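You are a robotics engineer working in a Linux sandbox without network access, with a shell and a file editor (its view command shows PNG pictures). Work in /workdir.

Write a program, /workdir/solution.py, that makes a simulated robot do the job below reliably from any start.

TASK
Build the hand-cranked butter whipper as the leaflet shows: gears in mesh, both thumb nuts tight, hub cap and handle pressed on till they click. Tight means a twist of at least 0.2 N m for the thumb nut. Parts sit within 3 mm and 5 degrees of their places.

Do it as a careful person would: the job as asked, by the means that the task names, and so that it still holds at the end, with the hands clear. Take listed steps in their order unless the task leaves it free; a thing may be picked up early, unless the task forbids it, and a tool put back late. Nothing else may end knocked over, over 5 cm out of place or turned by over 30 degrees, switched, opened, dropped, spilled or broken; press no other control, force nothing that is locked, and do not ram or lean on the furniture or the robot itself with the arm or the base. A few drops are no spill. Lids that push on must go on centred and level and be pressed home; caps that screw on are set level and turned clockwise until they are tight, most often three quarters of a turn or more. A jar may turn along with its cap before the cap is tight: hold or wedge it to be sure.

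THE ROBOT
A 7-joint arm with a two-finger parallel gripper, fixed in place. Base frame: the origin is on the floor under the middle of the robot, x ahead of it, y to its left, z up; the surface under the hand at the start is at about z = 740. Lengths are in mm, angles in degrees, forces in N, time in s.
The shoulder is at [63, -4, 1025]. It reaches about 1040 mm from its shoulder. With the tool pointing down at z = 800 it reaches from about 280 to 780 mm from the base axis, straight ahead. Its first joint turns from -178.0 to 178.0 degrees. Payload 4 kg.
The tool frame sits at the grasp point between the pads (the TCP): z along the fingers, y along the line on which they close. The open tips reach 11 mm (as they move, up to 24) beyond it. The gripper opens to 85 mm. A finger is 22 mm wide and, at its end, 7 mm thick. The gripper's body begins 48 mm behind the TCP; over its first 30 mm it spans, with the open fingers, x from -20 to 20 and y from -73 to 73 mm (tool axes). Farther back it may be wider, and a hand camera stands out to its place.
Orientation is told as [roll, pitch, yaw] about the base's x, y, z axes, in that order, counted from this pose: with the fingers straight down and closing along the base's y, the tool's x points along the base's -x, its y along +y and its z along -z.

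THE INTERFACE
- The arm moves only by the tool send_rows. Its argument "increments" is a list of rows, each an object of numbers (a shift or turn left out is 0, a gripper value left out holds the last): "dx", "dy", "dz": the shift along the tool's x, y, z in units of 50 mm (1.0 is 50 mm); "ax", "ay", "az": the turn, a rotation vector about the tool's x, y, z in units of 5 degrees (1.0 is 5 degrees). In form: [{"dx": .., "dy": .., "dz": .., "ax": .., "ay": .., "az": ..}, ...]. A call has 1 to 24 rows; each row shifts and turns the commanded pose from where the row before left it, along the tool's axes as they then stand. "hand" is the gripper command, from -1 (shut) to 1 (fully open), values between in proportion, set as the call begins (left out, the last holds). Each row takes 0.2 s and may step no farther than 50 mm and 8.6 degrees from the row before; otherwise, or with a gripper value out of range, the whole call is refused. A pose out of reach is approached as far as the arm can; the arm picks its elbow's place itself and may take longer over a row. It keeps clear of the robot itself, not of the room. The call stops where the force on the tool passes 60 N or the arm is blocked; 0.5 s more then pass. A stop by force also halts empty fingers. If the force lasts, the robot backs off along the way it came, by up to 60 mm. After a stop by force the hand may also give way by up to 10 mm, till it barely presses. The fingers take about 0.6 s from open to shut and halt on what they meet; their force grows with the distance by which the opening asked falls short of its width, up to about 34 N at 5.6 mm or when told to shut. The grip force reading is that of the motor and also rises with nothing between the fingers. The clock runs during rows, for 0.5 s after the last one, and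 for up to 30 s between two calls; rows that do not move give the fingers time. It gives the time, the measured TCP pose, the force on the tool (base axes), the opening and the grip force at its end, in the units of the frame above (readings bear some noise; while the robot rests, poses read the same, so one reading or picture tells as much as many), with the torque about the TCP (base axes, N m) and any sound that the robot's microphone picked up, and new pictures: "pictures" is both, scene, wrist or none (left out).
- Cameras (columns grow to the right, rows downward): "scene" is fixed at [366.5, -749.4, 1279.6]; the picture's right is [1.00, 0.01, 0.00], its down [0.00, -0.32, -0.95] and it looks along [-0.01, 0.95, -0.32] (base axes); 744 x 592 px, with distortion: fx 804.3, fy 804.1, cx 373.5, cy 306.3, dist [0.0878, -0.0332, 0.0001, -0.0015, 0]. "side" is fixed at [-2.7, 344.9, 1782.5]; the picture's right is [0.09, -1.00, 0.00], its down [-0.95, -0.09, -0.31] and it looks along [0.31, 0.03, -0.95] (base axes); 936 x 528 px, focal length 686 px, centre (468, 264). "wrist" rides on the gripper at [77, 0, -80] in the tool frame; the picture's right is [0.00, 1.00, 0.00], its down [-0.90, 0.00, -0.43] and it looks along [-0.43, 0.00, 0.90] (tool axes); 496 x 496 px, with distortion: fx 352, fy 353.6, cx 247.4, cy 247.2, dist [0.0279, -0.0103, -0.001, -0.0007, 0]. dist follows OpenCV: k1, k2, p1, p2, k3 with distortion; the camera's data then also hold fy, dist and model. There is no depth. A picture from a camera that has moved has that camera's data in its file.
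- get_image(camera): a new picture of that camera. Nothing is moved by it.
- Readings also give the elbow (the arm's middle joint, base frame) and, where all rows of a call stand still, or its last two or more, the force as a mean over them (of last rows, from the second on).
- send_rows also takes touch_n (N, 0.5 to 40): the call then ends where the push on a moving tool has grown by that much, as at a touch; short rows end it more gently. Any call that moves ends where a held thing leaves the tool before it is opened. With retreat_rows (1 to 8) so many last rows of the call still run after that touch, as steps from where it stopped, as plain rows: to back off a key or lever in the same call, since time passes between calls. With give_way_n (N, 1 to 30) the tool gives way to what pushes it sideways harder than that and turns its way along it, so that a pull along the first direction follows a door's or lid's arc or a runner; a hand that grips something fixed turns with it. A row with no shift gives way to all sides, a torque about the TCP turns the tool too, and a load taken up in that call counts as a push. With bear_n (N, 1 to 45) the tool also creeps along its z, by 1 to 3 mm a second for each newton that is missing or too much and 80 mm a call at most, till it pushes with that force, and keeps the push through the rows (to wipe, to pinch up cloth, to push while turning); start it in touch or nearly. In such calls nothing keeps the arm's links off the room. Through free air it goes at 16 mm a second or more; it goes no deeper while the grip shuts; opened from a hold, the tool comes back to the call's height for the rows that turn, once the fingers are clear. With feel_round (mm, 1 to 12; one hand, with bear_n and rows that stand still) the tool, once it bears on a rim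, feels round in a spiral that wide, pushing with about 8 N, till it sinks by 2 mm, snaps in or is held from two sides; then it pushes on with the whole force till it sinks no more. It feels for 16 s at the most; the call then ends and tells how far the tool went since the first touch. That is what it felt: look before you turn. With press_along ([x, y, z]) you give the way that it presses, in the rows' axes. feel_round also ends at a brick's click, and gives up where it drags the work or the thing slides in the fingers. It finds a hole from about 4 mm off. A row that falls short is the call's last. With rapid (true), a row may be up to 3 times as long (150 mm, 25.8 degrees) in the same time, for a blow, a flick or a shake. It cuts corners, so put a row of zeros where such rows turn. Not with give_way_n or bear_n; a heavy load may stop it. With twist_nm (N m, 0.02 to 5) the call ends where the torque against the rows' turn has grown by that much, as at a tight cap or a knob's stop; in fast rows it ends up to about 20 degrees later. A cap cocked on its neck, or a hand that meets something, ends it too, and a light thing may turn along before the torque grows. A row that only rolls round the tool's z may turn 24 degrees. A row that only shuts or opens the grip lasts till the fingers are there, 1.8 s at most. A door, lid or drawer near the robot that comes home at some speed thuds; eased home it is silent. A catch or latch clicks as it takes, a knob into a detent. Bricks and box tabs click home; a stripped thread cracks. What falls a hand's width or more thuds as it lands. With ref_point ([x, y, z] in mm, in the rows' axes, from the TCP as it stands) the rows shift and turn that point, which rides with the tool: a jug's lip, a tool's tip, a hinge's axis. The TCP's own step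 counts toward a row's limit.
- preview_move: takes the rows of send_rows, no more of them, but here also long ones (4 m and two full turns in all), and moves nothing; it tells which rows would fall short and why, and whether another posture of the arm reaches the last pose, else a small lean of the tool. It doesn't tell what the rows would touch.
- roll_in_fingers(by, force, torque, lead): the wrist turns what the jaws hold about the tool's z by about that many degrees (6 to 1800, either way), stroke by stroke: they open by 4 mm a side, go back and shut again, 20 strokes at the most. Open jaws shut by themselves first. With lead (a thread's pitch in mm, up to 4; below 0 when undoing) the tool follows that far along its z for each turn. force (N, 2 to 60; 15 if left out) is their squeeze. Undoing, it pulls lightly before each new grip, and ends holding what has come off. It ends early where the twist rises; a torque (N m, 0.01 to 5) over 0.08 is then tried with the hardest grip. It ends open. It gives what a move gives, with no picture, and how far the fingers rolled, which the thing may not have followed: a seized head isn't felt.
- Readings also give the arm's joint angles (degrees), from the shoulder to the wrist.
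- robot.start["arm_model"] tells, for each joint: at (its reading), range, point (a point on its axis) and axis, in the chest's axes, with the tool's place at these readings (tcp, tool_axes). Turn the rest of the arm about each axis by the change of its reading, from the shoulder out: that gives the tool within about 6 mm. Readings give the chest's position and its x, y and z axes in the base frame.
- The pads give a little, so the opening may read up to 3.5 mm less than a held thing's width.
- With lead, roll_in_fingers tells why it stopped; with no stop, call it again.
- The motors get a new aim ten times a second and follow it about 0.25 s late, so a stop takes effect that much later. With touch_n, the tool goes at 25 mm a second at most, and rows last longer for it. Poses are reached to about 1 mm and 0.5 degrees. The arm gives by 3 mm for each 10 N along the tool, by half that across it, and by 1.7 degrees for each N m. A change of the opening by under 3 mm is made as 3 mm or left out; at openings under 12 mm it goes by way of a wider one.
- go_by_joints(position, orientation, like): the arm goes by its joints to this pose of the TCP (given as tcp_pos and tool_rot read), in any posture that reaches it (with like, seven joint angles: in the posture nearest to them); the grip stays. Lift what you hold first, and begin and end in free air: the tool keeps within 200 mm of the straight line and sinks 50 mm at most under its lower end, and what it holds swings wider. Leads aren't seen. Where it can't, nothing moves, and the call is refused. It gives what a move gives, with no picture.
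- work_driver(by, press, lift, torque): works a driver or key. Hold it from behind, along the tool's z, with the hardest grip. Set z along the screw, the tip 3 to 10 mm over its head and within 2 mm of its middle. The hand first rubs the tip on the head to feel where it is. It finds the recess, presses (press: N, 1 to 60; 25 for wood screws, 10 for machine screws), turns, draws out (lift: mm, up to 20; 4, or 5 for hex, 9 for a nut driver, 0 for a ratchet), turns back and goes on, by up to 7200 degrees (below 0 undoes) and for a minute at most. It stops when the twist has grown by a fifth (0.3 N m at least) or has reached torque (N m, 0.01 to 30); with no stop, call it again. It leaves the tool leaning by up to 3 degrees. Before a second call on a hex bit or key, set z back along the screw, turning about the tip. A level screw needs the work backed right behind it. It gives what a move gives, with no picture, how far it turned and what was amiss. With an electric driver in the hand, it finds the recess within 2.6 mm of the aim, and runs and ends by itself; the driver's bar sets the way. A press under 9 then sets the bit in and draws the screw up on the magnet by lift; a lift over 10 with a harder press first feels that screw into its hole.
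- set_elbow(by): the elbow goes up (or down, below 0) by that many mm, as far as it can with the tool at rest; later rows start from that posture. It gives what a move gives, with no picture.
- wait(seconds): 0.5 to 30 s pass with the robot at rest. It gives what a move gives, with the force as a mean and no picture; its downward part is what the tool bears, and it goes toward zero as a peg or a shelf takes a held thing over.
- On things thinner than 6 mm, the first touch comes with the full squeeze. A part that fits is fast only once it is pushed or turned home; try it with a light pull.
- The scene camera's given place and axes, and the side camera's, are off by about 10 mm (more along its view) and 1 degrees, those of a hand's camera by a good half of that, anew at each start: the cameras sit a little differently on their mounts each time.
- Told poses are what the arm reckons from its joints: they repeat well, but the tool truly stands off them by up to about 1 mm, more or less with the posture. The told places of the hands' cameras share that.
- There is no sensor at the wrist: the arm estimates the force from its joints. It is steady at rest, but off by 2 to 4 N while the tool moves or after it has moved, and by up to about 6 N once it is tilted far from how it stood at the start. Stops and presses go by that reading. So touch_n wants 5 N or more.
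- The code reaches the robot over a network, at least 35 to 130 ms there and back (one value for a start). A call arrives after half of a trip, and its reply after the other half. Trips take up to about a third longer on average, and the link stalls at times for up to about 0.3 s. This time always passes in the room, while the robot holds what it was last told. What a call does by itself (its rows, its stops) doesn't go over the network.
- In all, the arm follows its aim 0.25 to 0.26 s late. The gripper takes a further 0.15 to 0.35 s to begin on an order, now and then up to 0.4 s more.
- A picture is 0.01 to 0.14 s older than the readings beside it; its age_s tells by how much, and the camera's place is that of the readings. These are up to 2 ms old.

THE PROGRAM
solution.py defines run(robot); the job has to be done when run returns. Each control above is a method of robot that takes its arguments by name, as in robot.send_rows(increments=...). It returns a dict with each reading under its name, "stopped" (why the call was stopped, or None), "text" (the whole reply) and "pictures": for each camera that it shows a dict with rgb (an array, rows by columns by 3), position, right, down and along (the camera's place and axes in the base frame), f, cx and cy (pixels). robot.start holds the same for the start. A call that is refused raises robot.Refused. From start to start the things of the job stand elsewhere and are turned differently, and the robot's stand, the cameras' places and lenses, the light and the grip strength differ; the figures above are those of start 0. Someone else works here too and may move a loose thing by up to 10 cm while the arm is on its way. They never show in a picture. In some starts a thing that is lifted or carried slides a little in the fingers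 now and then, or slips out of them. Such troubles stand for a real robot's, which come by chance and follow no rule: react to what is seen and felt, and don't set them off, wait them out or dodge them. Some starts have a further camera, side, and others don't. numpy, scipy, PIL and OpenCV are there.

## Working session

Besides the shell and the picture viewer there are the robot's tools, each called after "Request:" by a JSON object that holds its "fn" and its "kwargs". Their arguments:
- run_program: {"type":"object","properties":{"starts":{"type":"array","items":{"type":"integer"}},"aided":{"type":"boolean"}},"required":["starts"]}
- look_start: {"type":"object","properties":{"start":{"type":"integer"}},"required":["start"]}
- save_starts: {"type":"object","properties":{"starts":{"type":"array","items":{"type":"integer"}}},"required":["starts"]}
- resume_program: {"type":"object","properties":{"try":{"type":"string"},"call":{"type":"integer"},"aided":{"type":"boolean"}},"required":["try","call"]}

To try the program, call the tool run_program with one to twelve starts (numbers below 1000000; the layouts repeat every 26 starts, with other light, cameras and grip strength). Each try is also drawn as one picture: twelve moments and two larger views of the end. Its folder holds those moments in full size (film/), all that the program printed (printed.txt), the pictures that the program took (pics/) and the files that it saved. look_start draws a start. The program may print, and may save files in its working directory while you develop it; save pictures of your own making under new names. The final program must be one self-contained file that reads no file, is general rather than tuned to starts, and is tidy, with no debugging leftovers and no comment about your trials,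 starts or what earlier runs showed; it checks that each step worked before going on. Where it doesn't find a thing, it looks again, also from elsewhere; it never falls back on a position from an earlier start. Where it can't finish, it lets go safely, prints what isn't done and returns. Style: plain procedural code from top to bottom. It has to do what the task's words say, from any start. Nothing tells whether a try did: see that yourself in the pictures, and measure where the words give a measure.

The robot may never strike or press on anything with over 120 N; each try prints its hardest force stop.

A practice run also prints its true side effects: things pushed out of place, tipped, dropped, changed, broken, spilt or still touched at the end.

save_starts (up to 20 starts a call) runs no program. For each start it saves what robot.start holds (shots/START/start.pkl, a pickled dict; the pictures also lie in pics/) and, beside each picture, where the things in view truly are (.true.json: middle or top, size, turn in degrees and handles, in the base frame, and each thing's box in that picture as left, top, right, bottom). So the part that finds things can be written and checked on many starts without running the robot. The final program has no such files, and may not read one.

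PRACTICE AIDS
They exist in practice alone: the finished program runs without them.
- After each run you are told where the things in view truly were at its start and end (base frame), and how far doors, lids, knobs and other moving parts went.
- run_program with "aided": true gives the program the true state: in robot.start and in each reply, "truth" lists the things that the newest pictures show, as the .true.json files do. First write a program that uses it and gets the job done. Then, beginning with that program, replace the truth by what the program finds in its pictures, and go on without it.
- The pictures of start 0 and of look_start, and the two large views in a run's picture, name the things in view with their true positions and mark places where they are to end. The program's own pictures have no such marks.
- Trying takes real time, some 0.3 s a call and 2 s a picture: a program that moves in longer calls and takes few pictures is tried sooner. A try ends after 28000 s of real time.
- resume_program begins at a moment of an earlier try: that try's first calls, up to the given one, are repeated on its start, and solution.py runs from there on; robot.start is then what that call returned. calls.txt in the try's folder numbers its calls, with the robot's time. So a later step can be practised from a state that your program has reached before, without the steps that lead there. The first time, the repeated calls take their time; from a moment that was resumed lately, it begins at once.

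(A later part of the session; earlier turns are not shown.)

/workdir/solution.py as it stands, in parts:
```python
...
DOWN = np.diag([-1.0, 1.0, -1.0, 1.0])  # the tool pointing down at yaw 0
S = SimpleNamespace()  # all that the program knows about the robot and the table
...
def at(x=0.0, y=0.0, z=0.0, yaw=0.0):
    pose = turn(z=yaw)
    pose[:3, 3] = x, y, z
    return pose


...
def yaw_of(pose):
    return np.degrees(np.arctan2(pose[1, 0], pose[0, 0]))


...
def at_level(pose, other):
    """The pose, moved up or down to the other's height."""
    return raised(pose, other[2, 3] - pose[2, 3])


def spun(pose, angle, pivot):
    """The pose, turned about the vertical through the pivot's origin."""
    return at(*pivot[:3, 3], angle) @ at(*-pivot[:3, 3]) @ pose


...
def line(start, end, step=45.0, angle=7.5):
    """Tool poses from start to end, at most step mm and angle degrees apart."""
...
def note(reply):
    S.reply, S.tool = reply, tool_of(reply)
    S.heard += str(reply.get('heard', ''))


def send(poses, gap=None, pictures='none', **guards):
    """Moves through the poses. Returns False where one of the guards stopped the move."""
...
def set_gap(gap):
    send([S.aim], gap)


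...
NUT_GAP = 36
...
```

```bash
cd /workdir && cat src/10_geometry.py src/50_motion.py src/85_setting.py
```

```text
"""Builds the hand-cranked butter whipper in the order of its leaflet.

Poses are 4 x 4 matrices in mm and degrees. A part's frame lies in the middle of its underside, z up. Parts are found
by fitting the edges of their known shapes to the wrist camera's pictures, which is calibrated anew on every run.
"""
from contextlib import suppress
from types import SimpleNamespace

import cv2
import numpy as np
from numpy.linalg import inv, norm
from scipy.spatial import cKDTree
from scipy.spatial.transform import Rotation

TABLE = 740.0
SHOULDER = np.array([60.0, 0.0, 1025.0])
UPPER_ARM, FOREARM, HAND_LENGTH = 420.8, 314.3, 310.0
DOWN = np.diag([-1.0, 1.0, -1.0, 1.0])  # the tool pointing down at yaw 0

S = SimpleNamespace()  # all that the program knows about the robot and the table


class Trouble(Exception):
    """A step did not go as planned."""


class Missing(Trouble):
    """A thing is nowhere to be seen, however long the robot looks."""


# ---------------------------------------------------------------- poses

def turn(x=0.0, y=0.0, z=0.0):
    pose = np.eye(4)
    pose[:3, :3] = cv2.Rodrigues(np.radians([x, y, z]))[0]
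    return pose


def at(x=0.0, y=0.0, z=0.0, yaw=0.0):
    pose = turn(z=yaw)
    pose[:3, 3] = x, y, z
    return pose


def nudge(change):
    """The pose of three shifts and a rotation vector."""
    return at(*change[:3]) @ turn(*change[3:6])


def rotvec(pose):
    return Rotation.from_matrix(pose[:3, :3]).as_rotvec(degrees=True)


def apply(pose, points):
    return points @ pose[:3, :3].T + pose[:3, 3]


def unit(vectors):
    return vectors / np.maximum(norm(vectors, axis=-1, keepdims=True), 1e-9)


def wrap(angle, period=360.0):
    return (angle + period / 2) % period - period / 2


def yaw_of(pose):
    return np.degrees(np.arctan2(pose[1, 0], pose[0, 0]))


def tilt_of(pose):
    return np.degrees(np.arccos(np.clip(pose[2, 2], -1, 1)))


def apart(a, b):
    return norm(a[:2, 3] - b[:2, 3])


def azimuth(pose):
    return np.degrees(np.arctan2(pose[1, 3] - SHOULDER[1], pose[0, 3] - SHOULDER[0]))


def radius(pose):
    return norm(pose[:2, 3] - SHOULDER[:2])


def polar(angle, distance, z):
    """The frame at that azimuth and distance from the shoulder, with its x pointing outwards."""
    return at(*SHOULDER[:2], z, angle) @ at(distance)


def raised(pose, height):
    return at(z=height) @ pose


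def at_level(pose, other):
    """The pose, moved up or down to the other's height."""
    return raised(pose, other[2, 3] - pose[2, 3])


def spun(pose, angle, pivot):
    """The pose, turned about the vertical through the pivot's origin."""
    return at(*pivot[:3, 3], angle) @ at(*-pivot[:3, 3]) @ pose


# ---------------------------------------------------------------- moving the arm

LEAST_STRETCH, FULL_STRETCH = 275.0, 730.0  # from the shoulder to the wrist
TRAVEL_HEIGHT = TABLE + 200  # of the empty hand's lowest point
TRAVEL_RADIUS = 590.0


def arm_for(tool):
    """The arm's stretch, and the wrist's twist, bend and roll for a tool pose, with the elbow up."""
    wrist = tool[:3, 3] - HAND_LENGTH * tool[:3, 2] - SHOULDER
    stretch, out = norm(wrist), unit(wrist)
    cos = np.clip((FOREARM ** 2 + stretch ** 2 - UPPER_ARM ** 2) / (2 * FOREARM * stretch), -1, 1)
    forearm = cos * out - np.sqrt(1 - cos ** 2) * unit([0, 0, 1] - out[2] * out)
    side = unit(np.array([-out[1], out[0], 0]))
    x, y, z = forearm @ tool[:3, :3]
    twist = np.degrees(np.arctan2(side @ tool[:3, 2], np.cross(side, forearm) @ tool[:3, 2]))
    roll = np.degrees(np.arctan2(y, x))
    if abs(twist) > 60:  # the wrist bends sideways or backwards, and its first and last joints share the roll
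        roll = wrap(roll - twist)
    return SimpleNamespace(stretch=stretch, twist=twist, bend=np.degrees(np.arccos(min(z, 1))), roll=roll)


def within_reach(tool):
    """The pose, drawn in towards the robot or pushed out as far as the arm needs."""
    outwards = polar(azimuth(tool), 0, 0)[:3, 0]
    for _ in range(150):
        arm = arm_for(tool)
        if LEAST_STRETCH <= arm.stretch <= FULL_STRETCH and arm.bend < 113:
            break
        tool = at(*outwards * (2 if arm.stretch < LEAST_STRETCH else -2)) @ tool
    return tool


def lean_and_yaw(tool):
    """Splits the tool's orientation into a lean (rotation vector) and a yaw that follows the wrist's roll."""
    axis = np.cross([0, 0, -1], tool[:3, 2])
    lean = unit(axis) * np.degrees(np.arctan2(norm(axis), -tool[2, 2]))
    about = azimuth(tool) + arm_for(tool).roll - 180
    return np.r_[lean, about + wrap(yaw_of(turn(*-lean) @ tool @ DOWN) - about)]


def line(start, end, step=45.0, angle=7.5):
    """Tool poses from start to end, at most step mm and angle degrees apart."""
    first, last, shift = lean_and_yaw(start), lean_and_yaw(end), end[:3, 3] - start[:3, 3]
    turning = norm(last[:3] - first[:3]) + abs(last[3] - first[3])
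    count = int(np.ceil(max(norm(shift) / step, turning / angle, 1)))
    poses = []
    for share in np.arange(1, count + 1) / count:
        now = first + share * (last - first)
        poses.append(at(*start[:3, 3] + share * shift) @ turn(*now[:3]) @ turn(z=now[3]) @ DOWN)
    return poses


def rows_for(poses):
    rows = []
    for start, end in zip([S.aim] + poses, poses):
        change = inv(start) @ end
        rows.append(dict(zip(('dx', 'dy', 'dz', 'ax', 'ay', 'az'), np.r_[change[:3, 3] / 50, rotvec(change) / 5].tolist())))
    return rows


def note(reply):
    S.reply, S.tool = reply, tool_of(reply)
    S.heard += str(reply.get('heard', ''))


def send(poses, gap=None, pictures='none', **guards):
    """Moves through the poses. Returns False where one of the guards stopped the move."""
    if gap is not None:
        guards['hand'] = float(np.clip(gap / 42.5 - 1, -1, 1))
    for first in range(0, len(poses), 24):
        batch = poses[first:first + 24]
        wanted = pictures if first + 24 >= len(poses) else 'none'
        note(S.robot.send_rows(increments=rows_for(batch), pictures=wanted, **guards))
        S.aim, stopped = batch[-1], S.reply['stopped']
        missed = norm((S.aim - S.tool)[:3, 3])
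        if stopped and "row's line" in stopped:
            S.aim = at_level(S.aim, S.tool)
        elif stopped or 'out of reach' in S.reply['text']:
            S.aim = S.tool
        if S.held and abs(S.reply['finger_gap'] - S.held.gap) > 2.5 and gap is None:
            S.held.lost, S.held = True, None
            raise Trouble('it slipped out of the fingers')
        if stopped and ('touch_n' in guards or 'twist_nm' in guards):
            return False
        if stopped or 'out of reach' in S.reply['text'] and missed > 8:
            S.shunned.append(poses[-1])
            raise Trouble(stopped or 'a pose was out of reach')
    return True


def set_gap(gap):
    send([S.aim], gap)


def look(poses=(), gap=None):
    """Moves through the poses in free air and takes a picture."""
    poses = list(poses) or [S.aim]
    send(poses + poses[-1:], gap, 'wrist')
    view = view_of(S.reply)
    S.camera_places.append(inv(view.tool) @ view.told)
    place = np.mean(S.camera_places, axis=0)
    place[:3, :3] = Rotation.from_matrix(place[:3, :3]).as_matrix()
    S.tool = view.tool = view.told @ inv(place)  # the camera's pose is told more finely than the TCP's
    miss = inv(S.aim) @ S.tool
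    S.aim = S.aim @ nudge(0.25 * np.r_[miss[:3, 3], rotvec(miss)])  # most of a miss is scatter, the rest is drift
    return view


def overhead(tool):
    """The pose above this one at which the hand clears all that stands on the table."""
    return raised(tool, max(0.0, TRAVEL_HEIGHT - apply(tool, hand_points(40))[:, 2].min()))


def unbent(tool):
    """The pose, set upright if the wrist bends sideways or backwards, which it must undo before it swings round."""
    return at(*tool[:3, 3], lean_and_yaw(tool)[3]) @ DOWN if abs(arm_for(tool).twist) > 60 else tool


def route(goal):
    """Poses that lead up, round the robot and down to the goal."""
    ends = [overhead(unbent(S.aim)), overhead(unbent(goal))]
    if apart(*ends) > 150:
        ends[1:1] = [polar(azimuth(end), min(0, TRAVEL_RADIUS - radius(end)), 0) @ inv(polar(azimuth(end), 0, 0)) @ end
                     for end in ends]
    poses = [S.aim]
    for corner in [overhead(S.aim), *ends, overhead(goal), goal]:
        if not np.allclose(corner, poses[-1], atol=1e-3):
            poses += line(poses[-1], corner)
    return [within_reach(pose) for pose in poses[1:]]


def cells_of(points):
    columns, rows = np.clip(np.int32((points[:, :2] - MAP_CORNER) / CELL + 0.5), 0, np.array(MAP_SIZE) - 1).T
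    return rows, columns


def skyline():
    """A map of the heights at which the hand and its load pass safely over what stands on the table."""
    foreign = S.foreign.data + np.outer(S.foreign.data[:, 2] >= TABLE + LEVELS[-1], [0, 0, 75]) + [0, 0, 10]
    points = np.vstack([foreign] + [apply(t.pose, SHAPES[t.name].skin) for t in S.things if t is not S.held])
    tops = np.full(MAP_SIZE[::-1], TABLE + 15, np.float32)
    np.maximum.at(tops, cells_of(points), points[:, 2])
    return cv2.dilate(tops, cv2.getStructuringElement(cv2.MORPH_ELLIPSE, (21, 21))) + 12


def cleared(tool, points, tops):
    """The pose, raised until the points that ride with the tool are above the skyline."""
    for _ in range(50):
        tool = within_reach(tool)
        placed = apply(tool, points)
        if (placed[:, 2] >= tops[cells_of(placed)]).all():
            break
        tool = raised(tool, 5)
    return tool


def carrying(goal):
    """Poses that carry the held part gently to the goal, no higher than the things on the way ask for."""
    points = np.vstack([hand_points(S.held.gap), apply(S.held.grip, SHAPES[S.held.name].skin[::20])])
    tops = skyline()
    poses = line(S.aim, cleared(S.aim, points, tops), 25)
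    for corner in (unbent(S.aim), unbent(goal), goal):
        for pose in line(poses[-1], at_level(corner, poses[-1]), 25, 7):
            pose = cleared(at_level(pose, poses[-1]), points, tops)
            if pose[2, 3] > poses[-1][2, 3] + 6:
                poses += line(poses[-1], at_level(poses[-1], pose), 25)
            poses += line(poses[-1], pose, 30)
    return [within_reach(pose) for pose in poses + line(poses[-1], goal, 25)]


# ---------------------------------------------------------------- setting a part on

def step_of(name, host, spot, z, entry, period=0, mate=None, twist=0, rise=0):
    """A part goes to a spot of its host, z over the table and entry mm below where it first meets what takes it.

    It fits at every period degrees (0: at any turn) from the turn of its mate, or else of its host; where it
    sticks, it is tried twist degrees further. It is lined up rise mm over its seat.
    """
    return SimpleNamespace(name=name, host=host, spot=spot, z=z, entry=entry, period=period, mate=mate, twist=twist,
                           rise=rise or entry + 14)


STEPS = [
    step_of('bowl', 'base', (0, 0), 14, 5, rise=30),
    step_of('beater', 'bowl', (0, 0), 20, 17, rise=72),
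    step_of('lid', 'base', (0, 0), 84, 50, 180),
    step_of('pinion', 'lid', (0, 0), 90, 10, 60, 'beater', 10, rise=38),
    step_of('blue gear', 'lid', BLUE_XY, 90.3, 25, 360 / 24, 'pinion', 2.5),
    step_of('red gear', 'lid', (RED_X, 0), 103, 21, 360 / 28, 'blue gear', 2.2),
    step_of('sleeve', 'base', (-POST_X, 0), 90, 44),
    step_of('sleeve', 'base', (POST_X, 0), 90, 44),
    step_of('bar', 'base', (0, 0), 116, 41, 360),
    step_of('nut', 'base', (-POST_X, 0), 129.3, 4.7),
    step_of('nut', 'base', (POST_X, 0), 129.3, 4.7, rise=30),
    step_of('crank', 'red gear', (0, 0), 138.5, 19, 60, twist=3),
    step_of('cap', 'red gear', (0, 0), 150.5, 6.5),
    step_of('handle', 'crank', (CRANK_LENGTH, 0, 24), 147.5, 14),
]
PRESSED = ('cap', 'handle')
DROOP = at(9) @ turn(y=3.6) @ at(-9)  # the crank tips over the edge of the hub until it rests on the nut


def built(name):
    return next(thing for thing in S.things if thing.name == name and thing.built)


def seats(step):
    """The poses in which the step's part fits, each with a cost."""
    x, y = (built(step.host).pose @ at(*step.spot))[:2, 3]
    mate = built(step.mate or step.host).pose
    yaw = yaw_of(mate) if step.period else 0
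    if step.name in ('blue gear', 'red gear'):  # a gap faces a tooth of the mate's twelve
        towards = np.degrees(np.arctan2(y - mate[1, 3], x - mate[0, 3]))
        yaw = towards + 180 + (0.5 - (yaw - towards) / 30) * step.period
    poses = [at(x, y, TABLE + step.z, yaw + angle) for angle in np.arange(0, 359, step.period or 15)]
    off_line = [wrap(yaw_of(pose) - yaw_of(S.base.pose)) for pose in poses]
    if step.name == 'lid':  # the crank's side should be within easy reach
        return [(pose, (max(0, radius(pose @ at(POST_X)) - 640) / 6) ** 2) for pose in poses]
    if step.name == 'red gear':  # its hexagon should let the crank lie along the bar
        return [(pose, abs(wrap(off, 60)) / 3) for pose, off in zip(poses, off_line)]
    return [(pose, 0) for pose, off in zip(poses, off_line) if step.name != 'crank' or abs(off) <= 30]


def shift_whipper(change):
    for thing in S.things:
        if thing.built:
            thing.pose = change @ thing.pose


def fit_whipper(view, spread, spans):
    """How far all that is built has moved as one, and the share of its edges that the view bears out."""
    parts = [thing for thing in S.things if thing.built]
    edges = [(view, visible_edges(view, SHAPES[part.name], part.pose, screens(part))) for part in parts]
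    eye, rests = inv(camera_of(view)) @ S.base.pose, [inv(S.base.pose) @ part.pose for part in parts]
    values, share = adjust(lambda v: edges, lambda v: [eye @ at(*v) @ rest for rest in rests],
                           [spread, spread, 0, 0.7 * spread], spans)
    return S.base.pose @ at(*values) @ inv(S.base.pose), share


def inspect_whipper():
    """Looks straight down on the whipper with the empty hand and measures where it stands. Returns the view."""
    for attempt in range(3):
        view, = look_from([vantage(azimuth(S.base.pose), radius(S.base.pose) - 30, TABLE + 225)])
        change, share = fit_whipper(view, 3, COARSE)
        if share < 0.45:
            change, share = best_of([(change, share), fit_whipper(view, 10, (20, 16, 12, 10) + COARSE)])
        dbg('  whipper', view.index, share, (change @ S.base.pose - S.base.pose)[:3, 3], yaw_of(change))
        if share > 0.33:
            shift_whipper(change)
            return view
        rough = spot_base(sweep(7 * attempt))
        if rough is not None:
            rough = rough @ turn(z=180 * (abs(wrap(yaw_of(rough) - yaw_of(S.base.pose))) > 90))
            shift_whipper(rough @ inv(S.base.pose))
    raise Missing('the whipper is nowhere to be seen')


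def line_up(step, seat, height):
    """Holds the part over its seat and looks at both. Returns the seat as the picture shows it."""
    above = raised(seat @ inv(S.held.grip), height)
    view = look(carrying(above) if apart(above, S.aim) > 10 else [within_reach(pose) for pose in line(S.aim, above, 15)])
    check_grip(view)
    change, share = fit_whipper(view, 0.05, FINE)
    moved, better = fit_whipper(view, 3, COARSE)
    dbg('  whipper', share, (change @ seat - seat)[:2, 3], yaw_of(change), 'free', better, (moved @ seat - seat)[:2, 3], yaw_of(moved))
    if max(share, better) < 0.15:
        raise Trouble('the whipper is no longer where it was')
    shift_whipper(moved if better > max(share + 0.15, 0.45) else change)
    seat = min([pose for pose, _ in seats(step)], key=lambda pose: abs(wrap(yaw_of(pose) - yaw_of(seat))))
    dbg('  off', (S.held.pose - seat)[:3, 3], rotvec(S.held.pose @ inv(seat)))
    return seat


def set_on(step, seat):
    """Lowers the held part on to its seat, feeling round for the way in where it stops short."""
    seat = line_up(step, seat, step.rise)
    left = step.entry
    for attempt in range(13):
        outside = left > step.entry - 4
        if attempt % 4 == 1 and outside:
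            seat = line_up(step, seat, step.entry + 5)
        elif attempt:
            send(upwards(4))
        stray = ring(max(0, attempt - 1) ** 0.5 * (0.8 if outside else 0.3), 137.5 * attempt)[0]
        tried = at(*stray) @ seat @ turn(z=step.twist * (0, 1, -1, 2, -2, 3)[attempt % 6])
        left = lower(tried @ inv(S.held.grip), 6 + attempt // 3)
        dbg('  lowered', attempt, 'left', left, (S.tool @ S.held.grip - tried)[:2, 3], S.reply['contact_force'])
        if left < 2 or step.name in PRESSED and left < step.entry - 5:
            return tried
    raise Trouble('it does not go on')


def check_seated(thing):
    """Makes sure that the part sits where it was let go, and measures how it and the gears have settled."""
    view, seat = inspect_whipper(), thing.pose
    pose, share = fit(thing.name, seat, [view], [1, 1, 2, 0, 0, 3], screens(thing), COARSE)
    dbg('  seated', share, (pose - seat)[:3, 3], wrap(yaw_of(pose) - yaw_of(seat)))
    if (share < 0.3 or apart(pose, seat) > 4) and search(thing.name, thing):
        raise Trouble('it has fallen off')
    thing.built = True
    for part in S.things:
        if part is thing or part.built and part.name in ('lid', 'pinion', 'blue gear', 'red gear', 'crank'):
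            spread = 0.7 if part is thing else 0.1
            pose, share = fit(part.name, part.pose, [view], [spread, spread, 0, 0, 0, 3], screens(part))
            if share > 0.3:
                part.pose = pose


def fit_part(step):
    """Brings the step's part from the table to its seat. Returns the part."""
    seat = fetch(step.name, seats(step), step.rise)
    thing, S.heard = S.held, ''
    thing.pose = set_on(step, seat)
    if step.name == 'crank':
        angle = wrap(yaw_of(S.base.pose) - yaw_of(thing.pose))
        send(circling(at_level(S.aim, S.tool), angle, thing.pose, 0))
        thing.pose = spun(thing.pose, angle, thing.pose) @ DROOP
    let_go()
    check_seated(thing)
    if step.name == 'lid' and abs(wrap(yaw_of(thing.pose) - yaw_of(S.base.pose))) > 90:
        S.base.pose = S.base.pose @ turn(z=180)
    return thing


# ---------------------------------------------------------------- screwing and pressing

PITCH = 1.25
NUT_SEAT = TABLE + 122
NUT_GAP = 36


def circling(tool, angle, pivot, climb):
    """Poses that carry the tool round the pivot's vertical."""
    count = int(np.ceil(max(abs(angle), 1) / (15 if tilt_of(tool) > 179.5 else 8)))
    return [raised(spun(tool, angle * k / count, pivot), climb * k / count) for k in range(1, count + 1)]


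def choose_stroke(nut):
    """The tool's pose at the start of a stroke on the seated nut, and how far it can turn from there."""
    obstacles, hand = obstacles_of([thing for thing in S.things if thing is not nut]), hand_points(NUT_GAP)
    frame, options = at(*nut.pose[:2, 3], NUT_SEAT + 3, azimuth(nut.pose) + 180), []
    for lean in (0, 8, 16, 24):
        tools = [tool_at(frame @ turn(z=angle), lean) for angle in range(120, -121, -15)]
        costs = [lean / 2 + strain(tool, 12) + crowding(obstacles, tool, hand) for tool in tools]
        for first in range(len(tools)):
            for count in range(3, min(13, len(tools) - first)):
                options.append((200 / count + max(costs[first:first + count + 1]), tools[first], 15 * count))
    dbg('  stroke plan', [(c, 180 - tilt_of(t), arm_for(t).roll, s) for c, t, s in [min(options, key=lambda option: option[0])]][0])
    return min(options, key=lambda option: option[0])[1:]


def tighten(nut):
    """Turns a nut down its thread, stroke by stroke, until it resists twice, and then as hard as the pads hold."""
    start, span = choose_stroke(nut)
    height, total, stops = nut.pose[2, 3] - NUT_SEAT, 0, 0
    send(route(raised(start, height + 12)), NUT_GAP)
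    if lower(raised(start, height), 7, 0) > 2.5:
        raise Trouble('the fingers did not get round the nut')
    while True:
        set_gap(0)
        if abs(S.reply['finger_gap'] - HOLDS['nut'].width) > 2.5:
            raise Trouble('the fingers did not close on the nut')
        if stops == 2 or total > 3400:
            break
        send(circling(S.aim, -span, nut.pose, -PITCH * span / 360 - 0.3), twist_nm=0.25)
        turned = wrap(yaw_of(start) - yaw_of(S.tool) - 90) + 90
        dbg('  stroke', bool(S.reply['stopped']), turned, total + turned, 'z', (S.tool - raised(start, height))[:3, 3], S.reply['contact_force'], S.reply['ft_torque'][2], S.reply['finger_gap'], S.reply['clock'])
        total, height = total + turned, max(0, height - PITCH * turned / 360)
        stops = stops + 1 if S.reply['stopped'] and turned < 40 and height < 0.1 else 0
        total += 20 * bool(S.reply['stopped'])
        set_gap(NUT_GAP)
        S.aim = at_level(S.aim, S.tool)
        back = wrap(yaw_of(start) - yaw_of(S.aim) - 90) + 90
        send(circling(S.aim, back, nut.pose, start[2, 3] + height - S.aim[2, 3]) + [raised(start, height)])
    send(circling(S.aim, -40, nut.pose, 0))
    let_go()
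    view, seat = inspect_whipper(), at(*nut.pose[:2, 3], NUT_SEAT)
    pose = best_of(fit('nut', raised(seat, z), [view], [0.2, 0.2, 2, 0, 0, 0], screens(nut)) for z in (0, 3, 7))[0]
    dbg('  nut down', stops, total, (pose - seat)[:3, 3])
    nut.pose = seat
    if pose[2, 3] > NUT_SEAT + 3:
        nut.pose = pose
        raise Trouble('the nut has not gone down')


def clicked():
    return max(S.heard.rfind('snap'), S.heard.rfind('click')) > S.heard.rfind('pop')


def press_home(thing):
    """Presses on a part's top with the shut fingers until it clicks."""
    top = raised(thing.pose, height_of(thing.name))
    frame = at(*top[:3, 3], azimuth(top) + 180)
    obstacles, hand = obstacles_of([other for other in S.things if other is not thing]), hand_points(0)
    goal = min([frame @ turn(z=yaw) @ DOWN @ turn(y=lean) @ at(z=-fingertip(0))
                for lean in (0, 4, 8, 12, 16) for yaw in range(-90, 91, 30)],
               key=lambda tool: strain(tool, 12) + crowding(obstacles, tool, hand))
    send(route(raised(goal, 12)), 0)
    lower(goal, beyond=5)
    touching = S.aim
    for _ in range(8):
        if clicked() or abs(S.reply['contact_force'][2]) > 40:
            break
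        send(line(S.aim, raised(S.aim, -4), 1.5))
        dbg('  press', (S.tool - goal)[:3, 3], S.reply['contact_force'])
    send(line(S.aim, raised(touching, 10), 8))
    go_up()
    check_seated(thing)
    if not clicked():
        raise Trouble('it did not click')


# ---------------------------------------------------------------- the job

def back_off():
    """Leaves the hand empty and clear of everything."""
    if S.held:
        put_down(S.held.home)
    elif overhead(S.aim)[2, 3] > S.aim[2, 3] + 1:
        let_go()


def persist(name, action, subject):
    """Does an action, and after trouble backs off, looks at the whipper and tries again."""
    for attempt in range(6):
        try:
            if attempt:
                back_off()
                if S.shunned:
                    take_normal_posture()
                inspect_whipper()
            return action(subject)
        except Missing:
            raise
        except Trouble as trouble:
            print(f'{name}: {trouble}')
            dbg('TROUBLE', name, trouble)
    raise Trouble(f'no way with the {name}')


def build(step):
    S.shunned = []
    thing = persist(step.name, fit_part, step)
    if step.name == 'nut':
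        persist(step.name, tighten, thing)
    if step.name in PRESSED:
        persist(step.name, press_home, thing)


def run(robot):
    S.robot, S.held, S.heard, S.things, S.camera_places = robot, None, '', [], []
    S.mount, S.calibrated, S.tried_in_vain, S.shunned = np.eye(4), False, [], []
    note(robot.start)
    S.aim = S.tool
    todo = list(STEPS)
    try:
        take_normal_posture()
        survey_table()
        while todo:
            build(todo[0])
            todo.pop(0)
    except (Trouble, robot.Refused) as trouble:
        print(f'Stopped ({trouble}). Not done:', ', '.join(step.name for step in todo))
        with suppress(Trouble, robot.Refused):
            back_off()
```

```bash
cd /workdir && sed -n 195,215p runs/031_start102/calls.txt | cut -c1-220
```

```text
195 504.5 s send_rows
196 506.1 s send_rows
197 507.3 s send_rows
198 508.4 s send_rows
199 509.6 s send_rows
200 510.7 s send_rows
201 511.6 s send_rows
202 512.8 s send_rows
203 513.9 s send_rows
204 515.1 s send_rows
205 516.6 s send_rows
206 518.1 s send_rows
207 520.9 s send_rows
208 524.7 s send_rows
209 525.8 s send_rows
210 528.5 s send_rows
211 529.5 s send_rows
212 530.8 s send_rows
213 532.2 s send_rows
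214 536.9 s send_rows
215 540.1 s send_rows
```

Request:
{"fn": "resume_program", "kwargs": {"try": "031_start102", "call": 203, "aided": true}}

```text
start 102: the program ran to its end; ended at 962 s after 354 calls; force stops 0; side effects: none; picture: runs/033_start102/film.png
truly, at the start (base frame, mm): whipper base middle [451.0, 526.0, 807.0], turned 7.0 degrees; whipper bowl middle [196.0, 548.0, 775.0], turned 44.0 degrees; geared lid middle [137.0, 687.0, 772.0], turned 55.0 degrees; bridge bar middle [720.0, 336.0, 755.0], turned 30.0 degrees; wire beater middle [290.0, 627.0, 780.0], turned -94.0 degrees; brass pinion middle [245.0, 445.0, 745.0], turned 51.0 degrees; blue double gear middle [574.0, 211.0, 751.0], turned -137.0 degrees; red crank gear middle [619.0, 440.0, 767.0], turned -20.0 degrees; crank arm middle [299.0, 756.0, 753.0], turned 33.0 degrees; black spacer sleeve middle [445.0, 331.0, 753.0], turned 101.0 degrees; black spacer sleeve middle [682.0, 400.0, 753.0], turned -34.0 degrees; thumb nut middle [451.0, 204.0, 746.0], turned -58.0 degrees; thumb nut middle [567.0, 358.0, 746.0], turned 100.0 degrees; black hub cap middle [566.0, 103.0, 746.0], turned 174.0 degrees; wooden crank handle middle [335.0, 420.0, 753.0], turned 45.0 degrees; copper onion dome middle [647.0, 117.0, 780.0], turned -45.0 degrees
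truly, at the end (base frame, mm): whipper base middle [453.0, 523.0, 807.0], turned 6.0 degrees; whipper bowl middle [452.0, 523.0, 789.0], turned 11.0 degrees; geared lid middle [452.0, 523.0, 844.0], turned -174.0 degrees; bridge bar middle [452.0, 523.0, 859.0], turned -174.0 degrees; wire beater middle [453.0, 527.0, 800.0], turned -106.0 degrees; brass pinion middle [452.0, 523.0, 835.0], turned 14.0 degrees; blue double gear middle [451.0, 487.0, 842.0], turned -91.0 degrees; red crank gear middle [430.0, 521.0, 870.0], turned 4.0 degrees; crank arm middle [299.0, 756.0, 753.0], turned 33.0 degrees; black spacer sleeve middle [520.0, 530.0, 843.0], turned 114.0 degrees; black spacer sleeve middle [385.0, 516.0, 843.0], turned 115.0 degrees; thumb nut middle [520.0, 530.0, 868.0], turned -54.0 degrees; thumb nut middle [567.0, 358.0, 746.0], turned 100.0 degrees; black hub cap middle [566.0, 103.0, 746.0], turned 174.0 degrees; wooden crank handle middle [335.0, 420.0, 753.0], turned 45.0 degrees; whipper leaflet middle [602.0, 708.0, 873.0], turned -45.0 degrees
gap 26.9 grip 22.2 joints [47.3, 68.5, -15.2, 19.1, 14.3, 93.1, 87.8]
nut [('whipper', 7.0), ('thumb n', -46.0)]
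{'slip': 0.306, 'free': 0.075} nut [('whipper', 6.0), ('thumb n', -54.0)]
```

```bash
cd /workdir && cat runs/033_start102/x.txt | cut -c1-170 | awk 'NR<=60'
```

```text
slip 0.3 True 0.0 22.7 None
free 0.1 False 0.0 0.1 stopped in row 3: the torque grew by the amount asked; the commanded pose is now the measured one
slip 0.27 False -0.17 22.4 stopped in row 2: the torque grew by the amount asked; the commanded pose is now the measured one
free 0.13 True -0.14 0.1 None
slip 0.3 False -0.11 22.7 stopped in row 2: the torque grew by the amount asked; the commanded pose is now the measured one
free 0.1 False 0.11 0.1 stopped in row 3: the torque grew by the amount asked; the commanded pose is now the measured one
slip 0.33 True -0.01 22.3 None
free 0.13 True -0.11 0.0 None
slip 0.3 False -0.09 22.4 stopped in row 2: the torque grew by the amount asked; the commanded pose is now the measured one
free 0.1 True 0.02 0.0 None
slip 0.33 True -0.02 22.9 None
free 0.07 True -0.07 0.2 None
slip 0.3 False -0.12 22.7 stopped in row 3: the torque grew by the amount asked; the commanded pose is now the measured one
free 0.04 False 0.04 0.0 stopped in row 2: the torque grew by the amount asked; the commanded pose is now the measured one
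slip 0.315 True -0.01 22.7 None
free 0.055 True -0.09 0.1 None
slip 0.3 False -0.12 22.4 stopped in row 3: the torque grew by the amount asked; the commanded pose is now the measured one
free 0.04 True -0.09 0.1 None
slip 0.315 False -0.24 23.0 stopped in row 2: the torque grew by the amount asked; the commanded pose is now the measured one
free 0.025 True -0.11 0.0 None
slip 0.33 True 0.03 22.5 None
free 0.02 False -0.08 0.0 stopped in row 2: the torque grew by the amount asked; the commanded pose is now the measured one
slip 0.315 True 0.05 22.5 None
free 0.035 False -0.05 0.1 stopped in row 3: the torque grew by the amount asked; the commanded pose is now the measured one
slip 0.3 True 0.0 23.2 None
free 0.05 False 0.08 0.0 stopped in row 3: the torque grew by the amount asked; the commanded pose is now the measured one
slip 0.285 False 0.01 22.6 stopped in row 3: the torque grew by the amount asked; the commanded pose is now the measured one
free 0.065 False 0.0 0.1 stopped in row 2: the torque grew by the amount asked; the commanded pose is now the measured one
slip 0.3 False -0.13 22.7 stopped in row 3: the torque grew by the amount asked; the commanded pose is now the measured one
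free 0.08 True -0.14 0.1 None
slip 0.315 True 0.01 22.6 None
free 0.065 True -0.01 0.1 None
slip 0.3 True 0.0 22.7 None
free 0.05 True -0.06 0.1 None
slip 0.285 True 0.14 22.2 None
free 0.035 False 0.03 0.1 stopped in row 3: the torque grew by the amount asked; the commanded pose is now the measured one
slip 0.27 True -0.03 22.8 None
free 0.05 False -0.08 0.0 stopped in row 2: the torque grew by the amount asked; the commanded pose is now the measured one
slip 0.255 False -0.18 22.6 stopped in row 3: the torque grew by the amount asked; the commanded pose is now the measured one
free 0.065 False -0.17 0.1 stopped in row 3: the torque grew by the amount asked; the commanded pose is now the measured one
slip 0.27 True -0.03 22.8 None
free 0.08 True -0.09 0.0 None
slip 0.255 True 0.12 22.7 None
free 0.065 True -0.11 0.1 None
slip 0.24 False -0.22 22.3 stopped in row 2: the torque grew by the amount asked; the commanded pose is now the measured one
free 0.05 False -0.04 0.1 stopped in row 3: the torque grew by the amount asked; the commanded pose is now the measured one
slip 0.255 False -0.12 22.7 stopped in row 3: the torque grew by the amount asked; the commanded pose is now the measured one
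free 0.065 True -0.17 0.0 None
slip 0.27 False -0.01 22.4 stopped in row 3: the torque grew by the amount asked; the commanded pose is now the measured one
free 0.05 False -0.18 0.1 stopped in row 3: the torque grew by the amount asked; the commanded pose is now the measured one
slip 0.285 False -0.06 22.9 stopped in row 3: the torque grew by the amount asked; the commanded pose is now the measured one
free 0.065 False -0.01 0.1 stopped in row 2: the torque grew by the amount asked; the commanded pose is now the measured one
slip 0.3 False -0.27 22.8 stopped in row 2: the torque grew by the amount asked; the commanded pose is now the measured one
free 0.08 False 0.03 0.0 stopped in row 3: the torque grew by the amount asked; the commanded pose is now the measured one
slip 0.315 False -0.04 22.5 stopped in row 3: the torque grew by the amount asked; the commanded pose is now the measured one
free 0.095 False 0.01 0.1 stopped in row 3: the torque grew by the amount asked; the commanded pose is now the measured one
slip 0.33 False -0.14 22.6 stopped in row 3: the torque grew by the amount asked; the commanded pose is now the measured one
free 0.11 True 0.03 0.0 None
slip 0.345 True 0.09 22.8 None
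free 0.095 False -0.06 0.1 stopped in row 3: the torque grew by the amount asked; the commanded pose is now the measured one
```

```bash
cd /workdir && cat > dev/x_torque.py <<'EOF'


def run(robot):
    np.set_printoptions(precision=2, suppress=True)
    S.robot, S.held, S.heard, S.shunned = robot, None, '', []
    note(robot.start); home = S.aim = at(*S.tool[:3, 3], yaw_of(S.tool @ DOWN)) @ DOWN
    def nut():
        r = robot.get_image(camera='scene'); T = r.get('truth') or []
        b = [t['yaw'] for t in T if t['name'] == 'whipper base']; n = [t['yaw'] for t in T if t['name'] == 'thumb nut' and t['centre'][2] > 850]
        return n[0] - b[0] if n and b else None
    def back():
        set_gap(NUT_GAP); S.aim = at_level(S.aim, S.tool); send(line(S.aim, home, 5, 8)); set_gap(0)
    def stroke(total, step, **k):
        n = int(round(total / step))
        send([spun(S.aim, -step * i, home) for i in range(1, n + 1)], **k)
    out = [('start', nut())]
    for name, total, step, reps in [('40/15', 45, 15, 1), ('40/15', 45, 15, 2), ('slow 24/1', 24, 1, 1), ('long 150/7.5', 150, 7.5, 1), ('long 150/15', 150, 15, 1), ('fast 144/23', 138, 23, 1), ('fast x3', 138, 23, 3)]:
        for _ in range(reps):
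            stroke(total, step); back()
        out.append((name, nut()))
    print(out)
EOF
cat src/*.py dev/x_torque.py > solution.py
```

```text
(no output)
```

Request:
{"fn": "resume_program", "kwargs": {"try": "031_start102", "call": 203, "aided": true}}

```text
start 102: the program ran to its end; ended at 600 s after 48 calls; force stops 0; side effects: wh nut0 is still touched; picture: runs/034_start102/film.png
truly, at the start (base frame, mm): whipper base middle [451.0, 526.0, 807.0], turned 7.0 degrees; whipper bowl middle [196.0, 548.0, 775.0], turned 44.0 degrees; geared lid middle [137.0, 687.0, 772.0], turned 55.0 degrees; bridge bar middle [720.0, 336.0, 755.0], turned 30.0 degrees; wire beater middle [290.0, 627.0, 780.0], turned -94.0 degrees; brass pinion middle [245.0, 445.0, 745.0], turned 51.0 degrees; blue double gear middle [574.0, 211.0, 751.0], turned -137.0 degrees; red crank gear middle [619.0, 440.0, 767.0], turned -20.0 degrees; crank arm middle [299.0, 756.0, 753.0], turned 33.0 degrees; black spacer sleeve middle [445.0, 331.0, 753.0], turned 101.0 degrees; black spacer sleeve middle [682.0, 400.0, 753.0], turned -34.0 degrees; thumb nut middle [451.0, 204.0, 746.0], turned -58.0 degrees; thumb nut middle [567.0, 358.0, 746.0], turned 100.0 degrees; black hub cap middle [566.0, 103.0, 746.0], turned 174.0 degrees; wooden crank handle middle [335.0, 420.0, 753.0], turned 45.0 degrees; copper onion dome middle [647.0, 117.0, 780.0], turned -45.0 degrees
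truly, at the end (base frame, mm): whipper base middle [452.0, 524.0, 807.0], turned 7.0 degrees; whipper bowl middle [451.0, 524.0, 789.0], turned 12.0 degrees; geared lid middle [452.0, 525.0, 844.0], turned -173.0 degrees; bridge bar middle [452.0, 525.0, 859.0], turned -173.0 degrees; brass pinion middle [451.0, 525.0, 835.0], turned 15.0 degrees; blue double gear middle [451.0, 489.0, 842.0], turned -90.0 degrees; red crank gear middle [429.0, 522.0, 870.0], turned 4.0 degrees; crank arm middle [299.0, 756.0, 753.0], turned 33.0 degrees; black spacer sleeve middle [520.0, 533.0, 843.0], turned 115.0 degrees; black spacer sleeve middle [384.0, 517.0, 843.0], turned 115.0 degrees; thumb nut middle [519.0, 532.0, 868.0], turned -51.0 degrees; thumb nut middle [567.0, 358.0, 746.0], turned 100.0 degrees; black hub cap middle [566.0, 103.0, 746.0], turned 174.0 degrees; wooden crank handle middle [335.0, 420.0, 753.0], turned 45.0 degrees; whipper leaflet middle [602.0, 708.0, 873.0], turned -45.0 degrees; bar rest middle [720.0, 336.0, 746.0], turned -60.0 degrees
[('start', -53.0), ('40/15', -54.0), ('40/15', -55.0), ('slow 24/1', -56.0), ('long 150/7.5', -56.0), ('long 150/15', -57.0), ('fast 144/23', -57.0), ('fast x3', -58.0)]
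```

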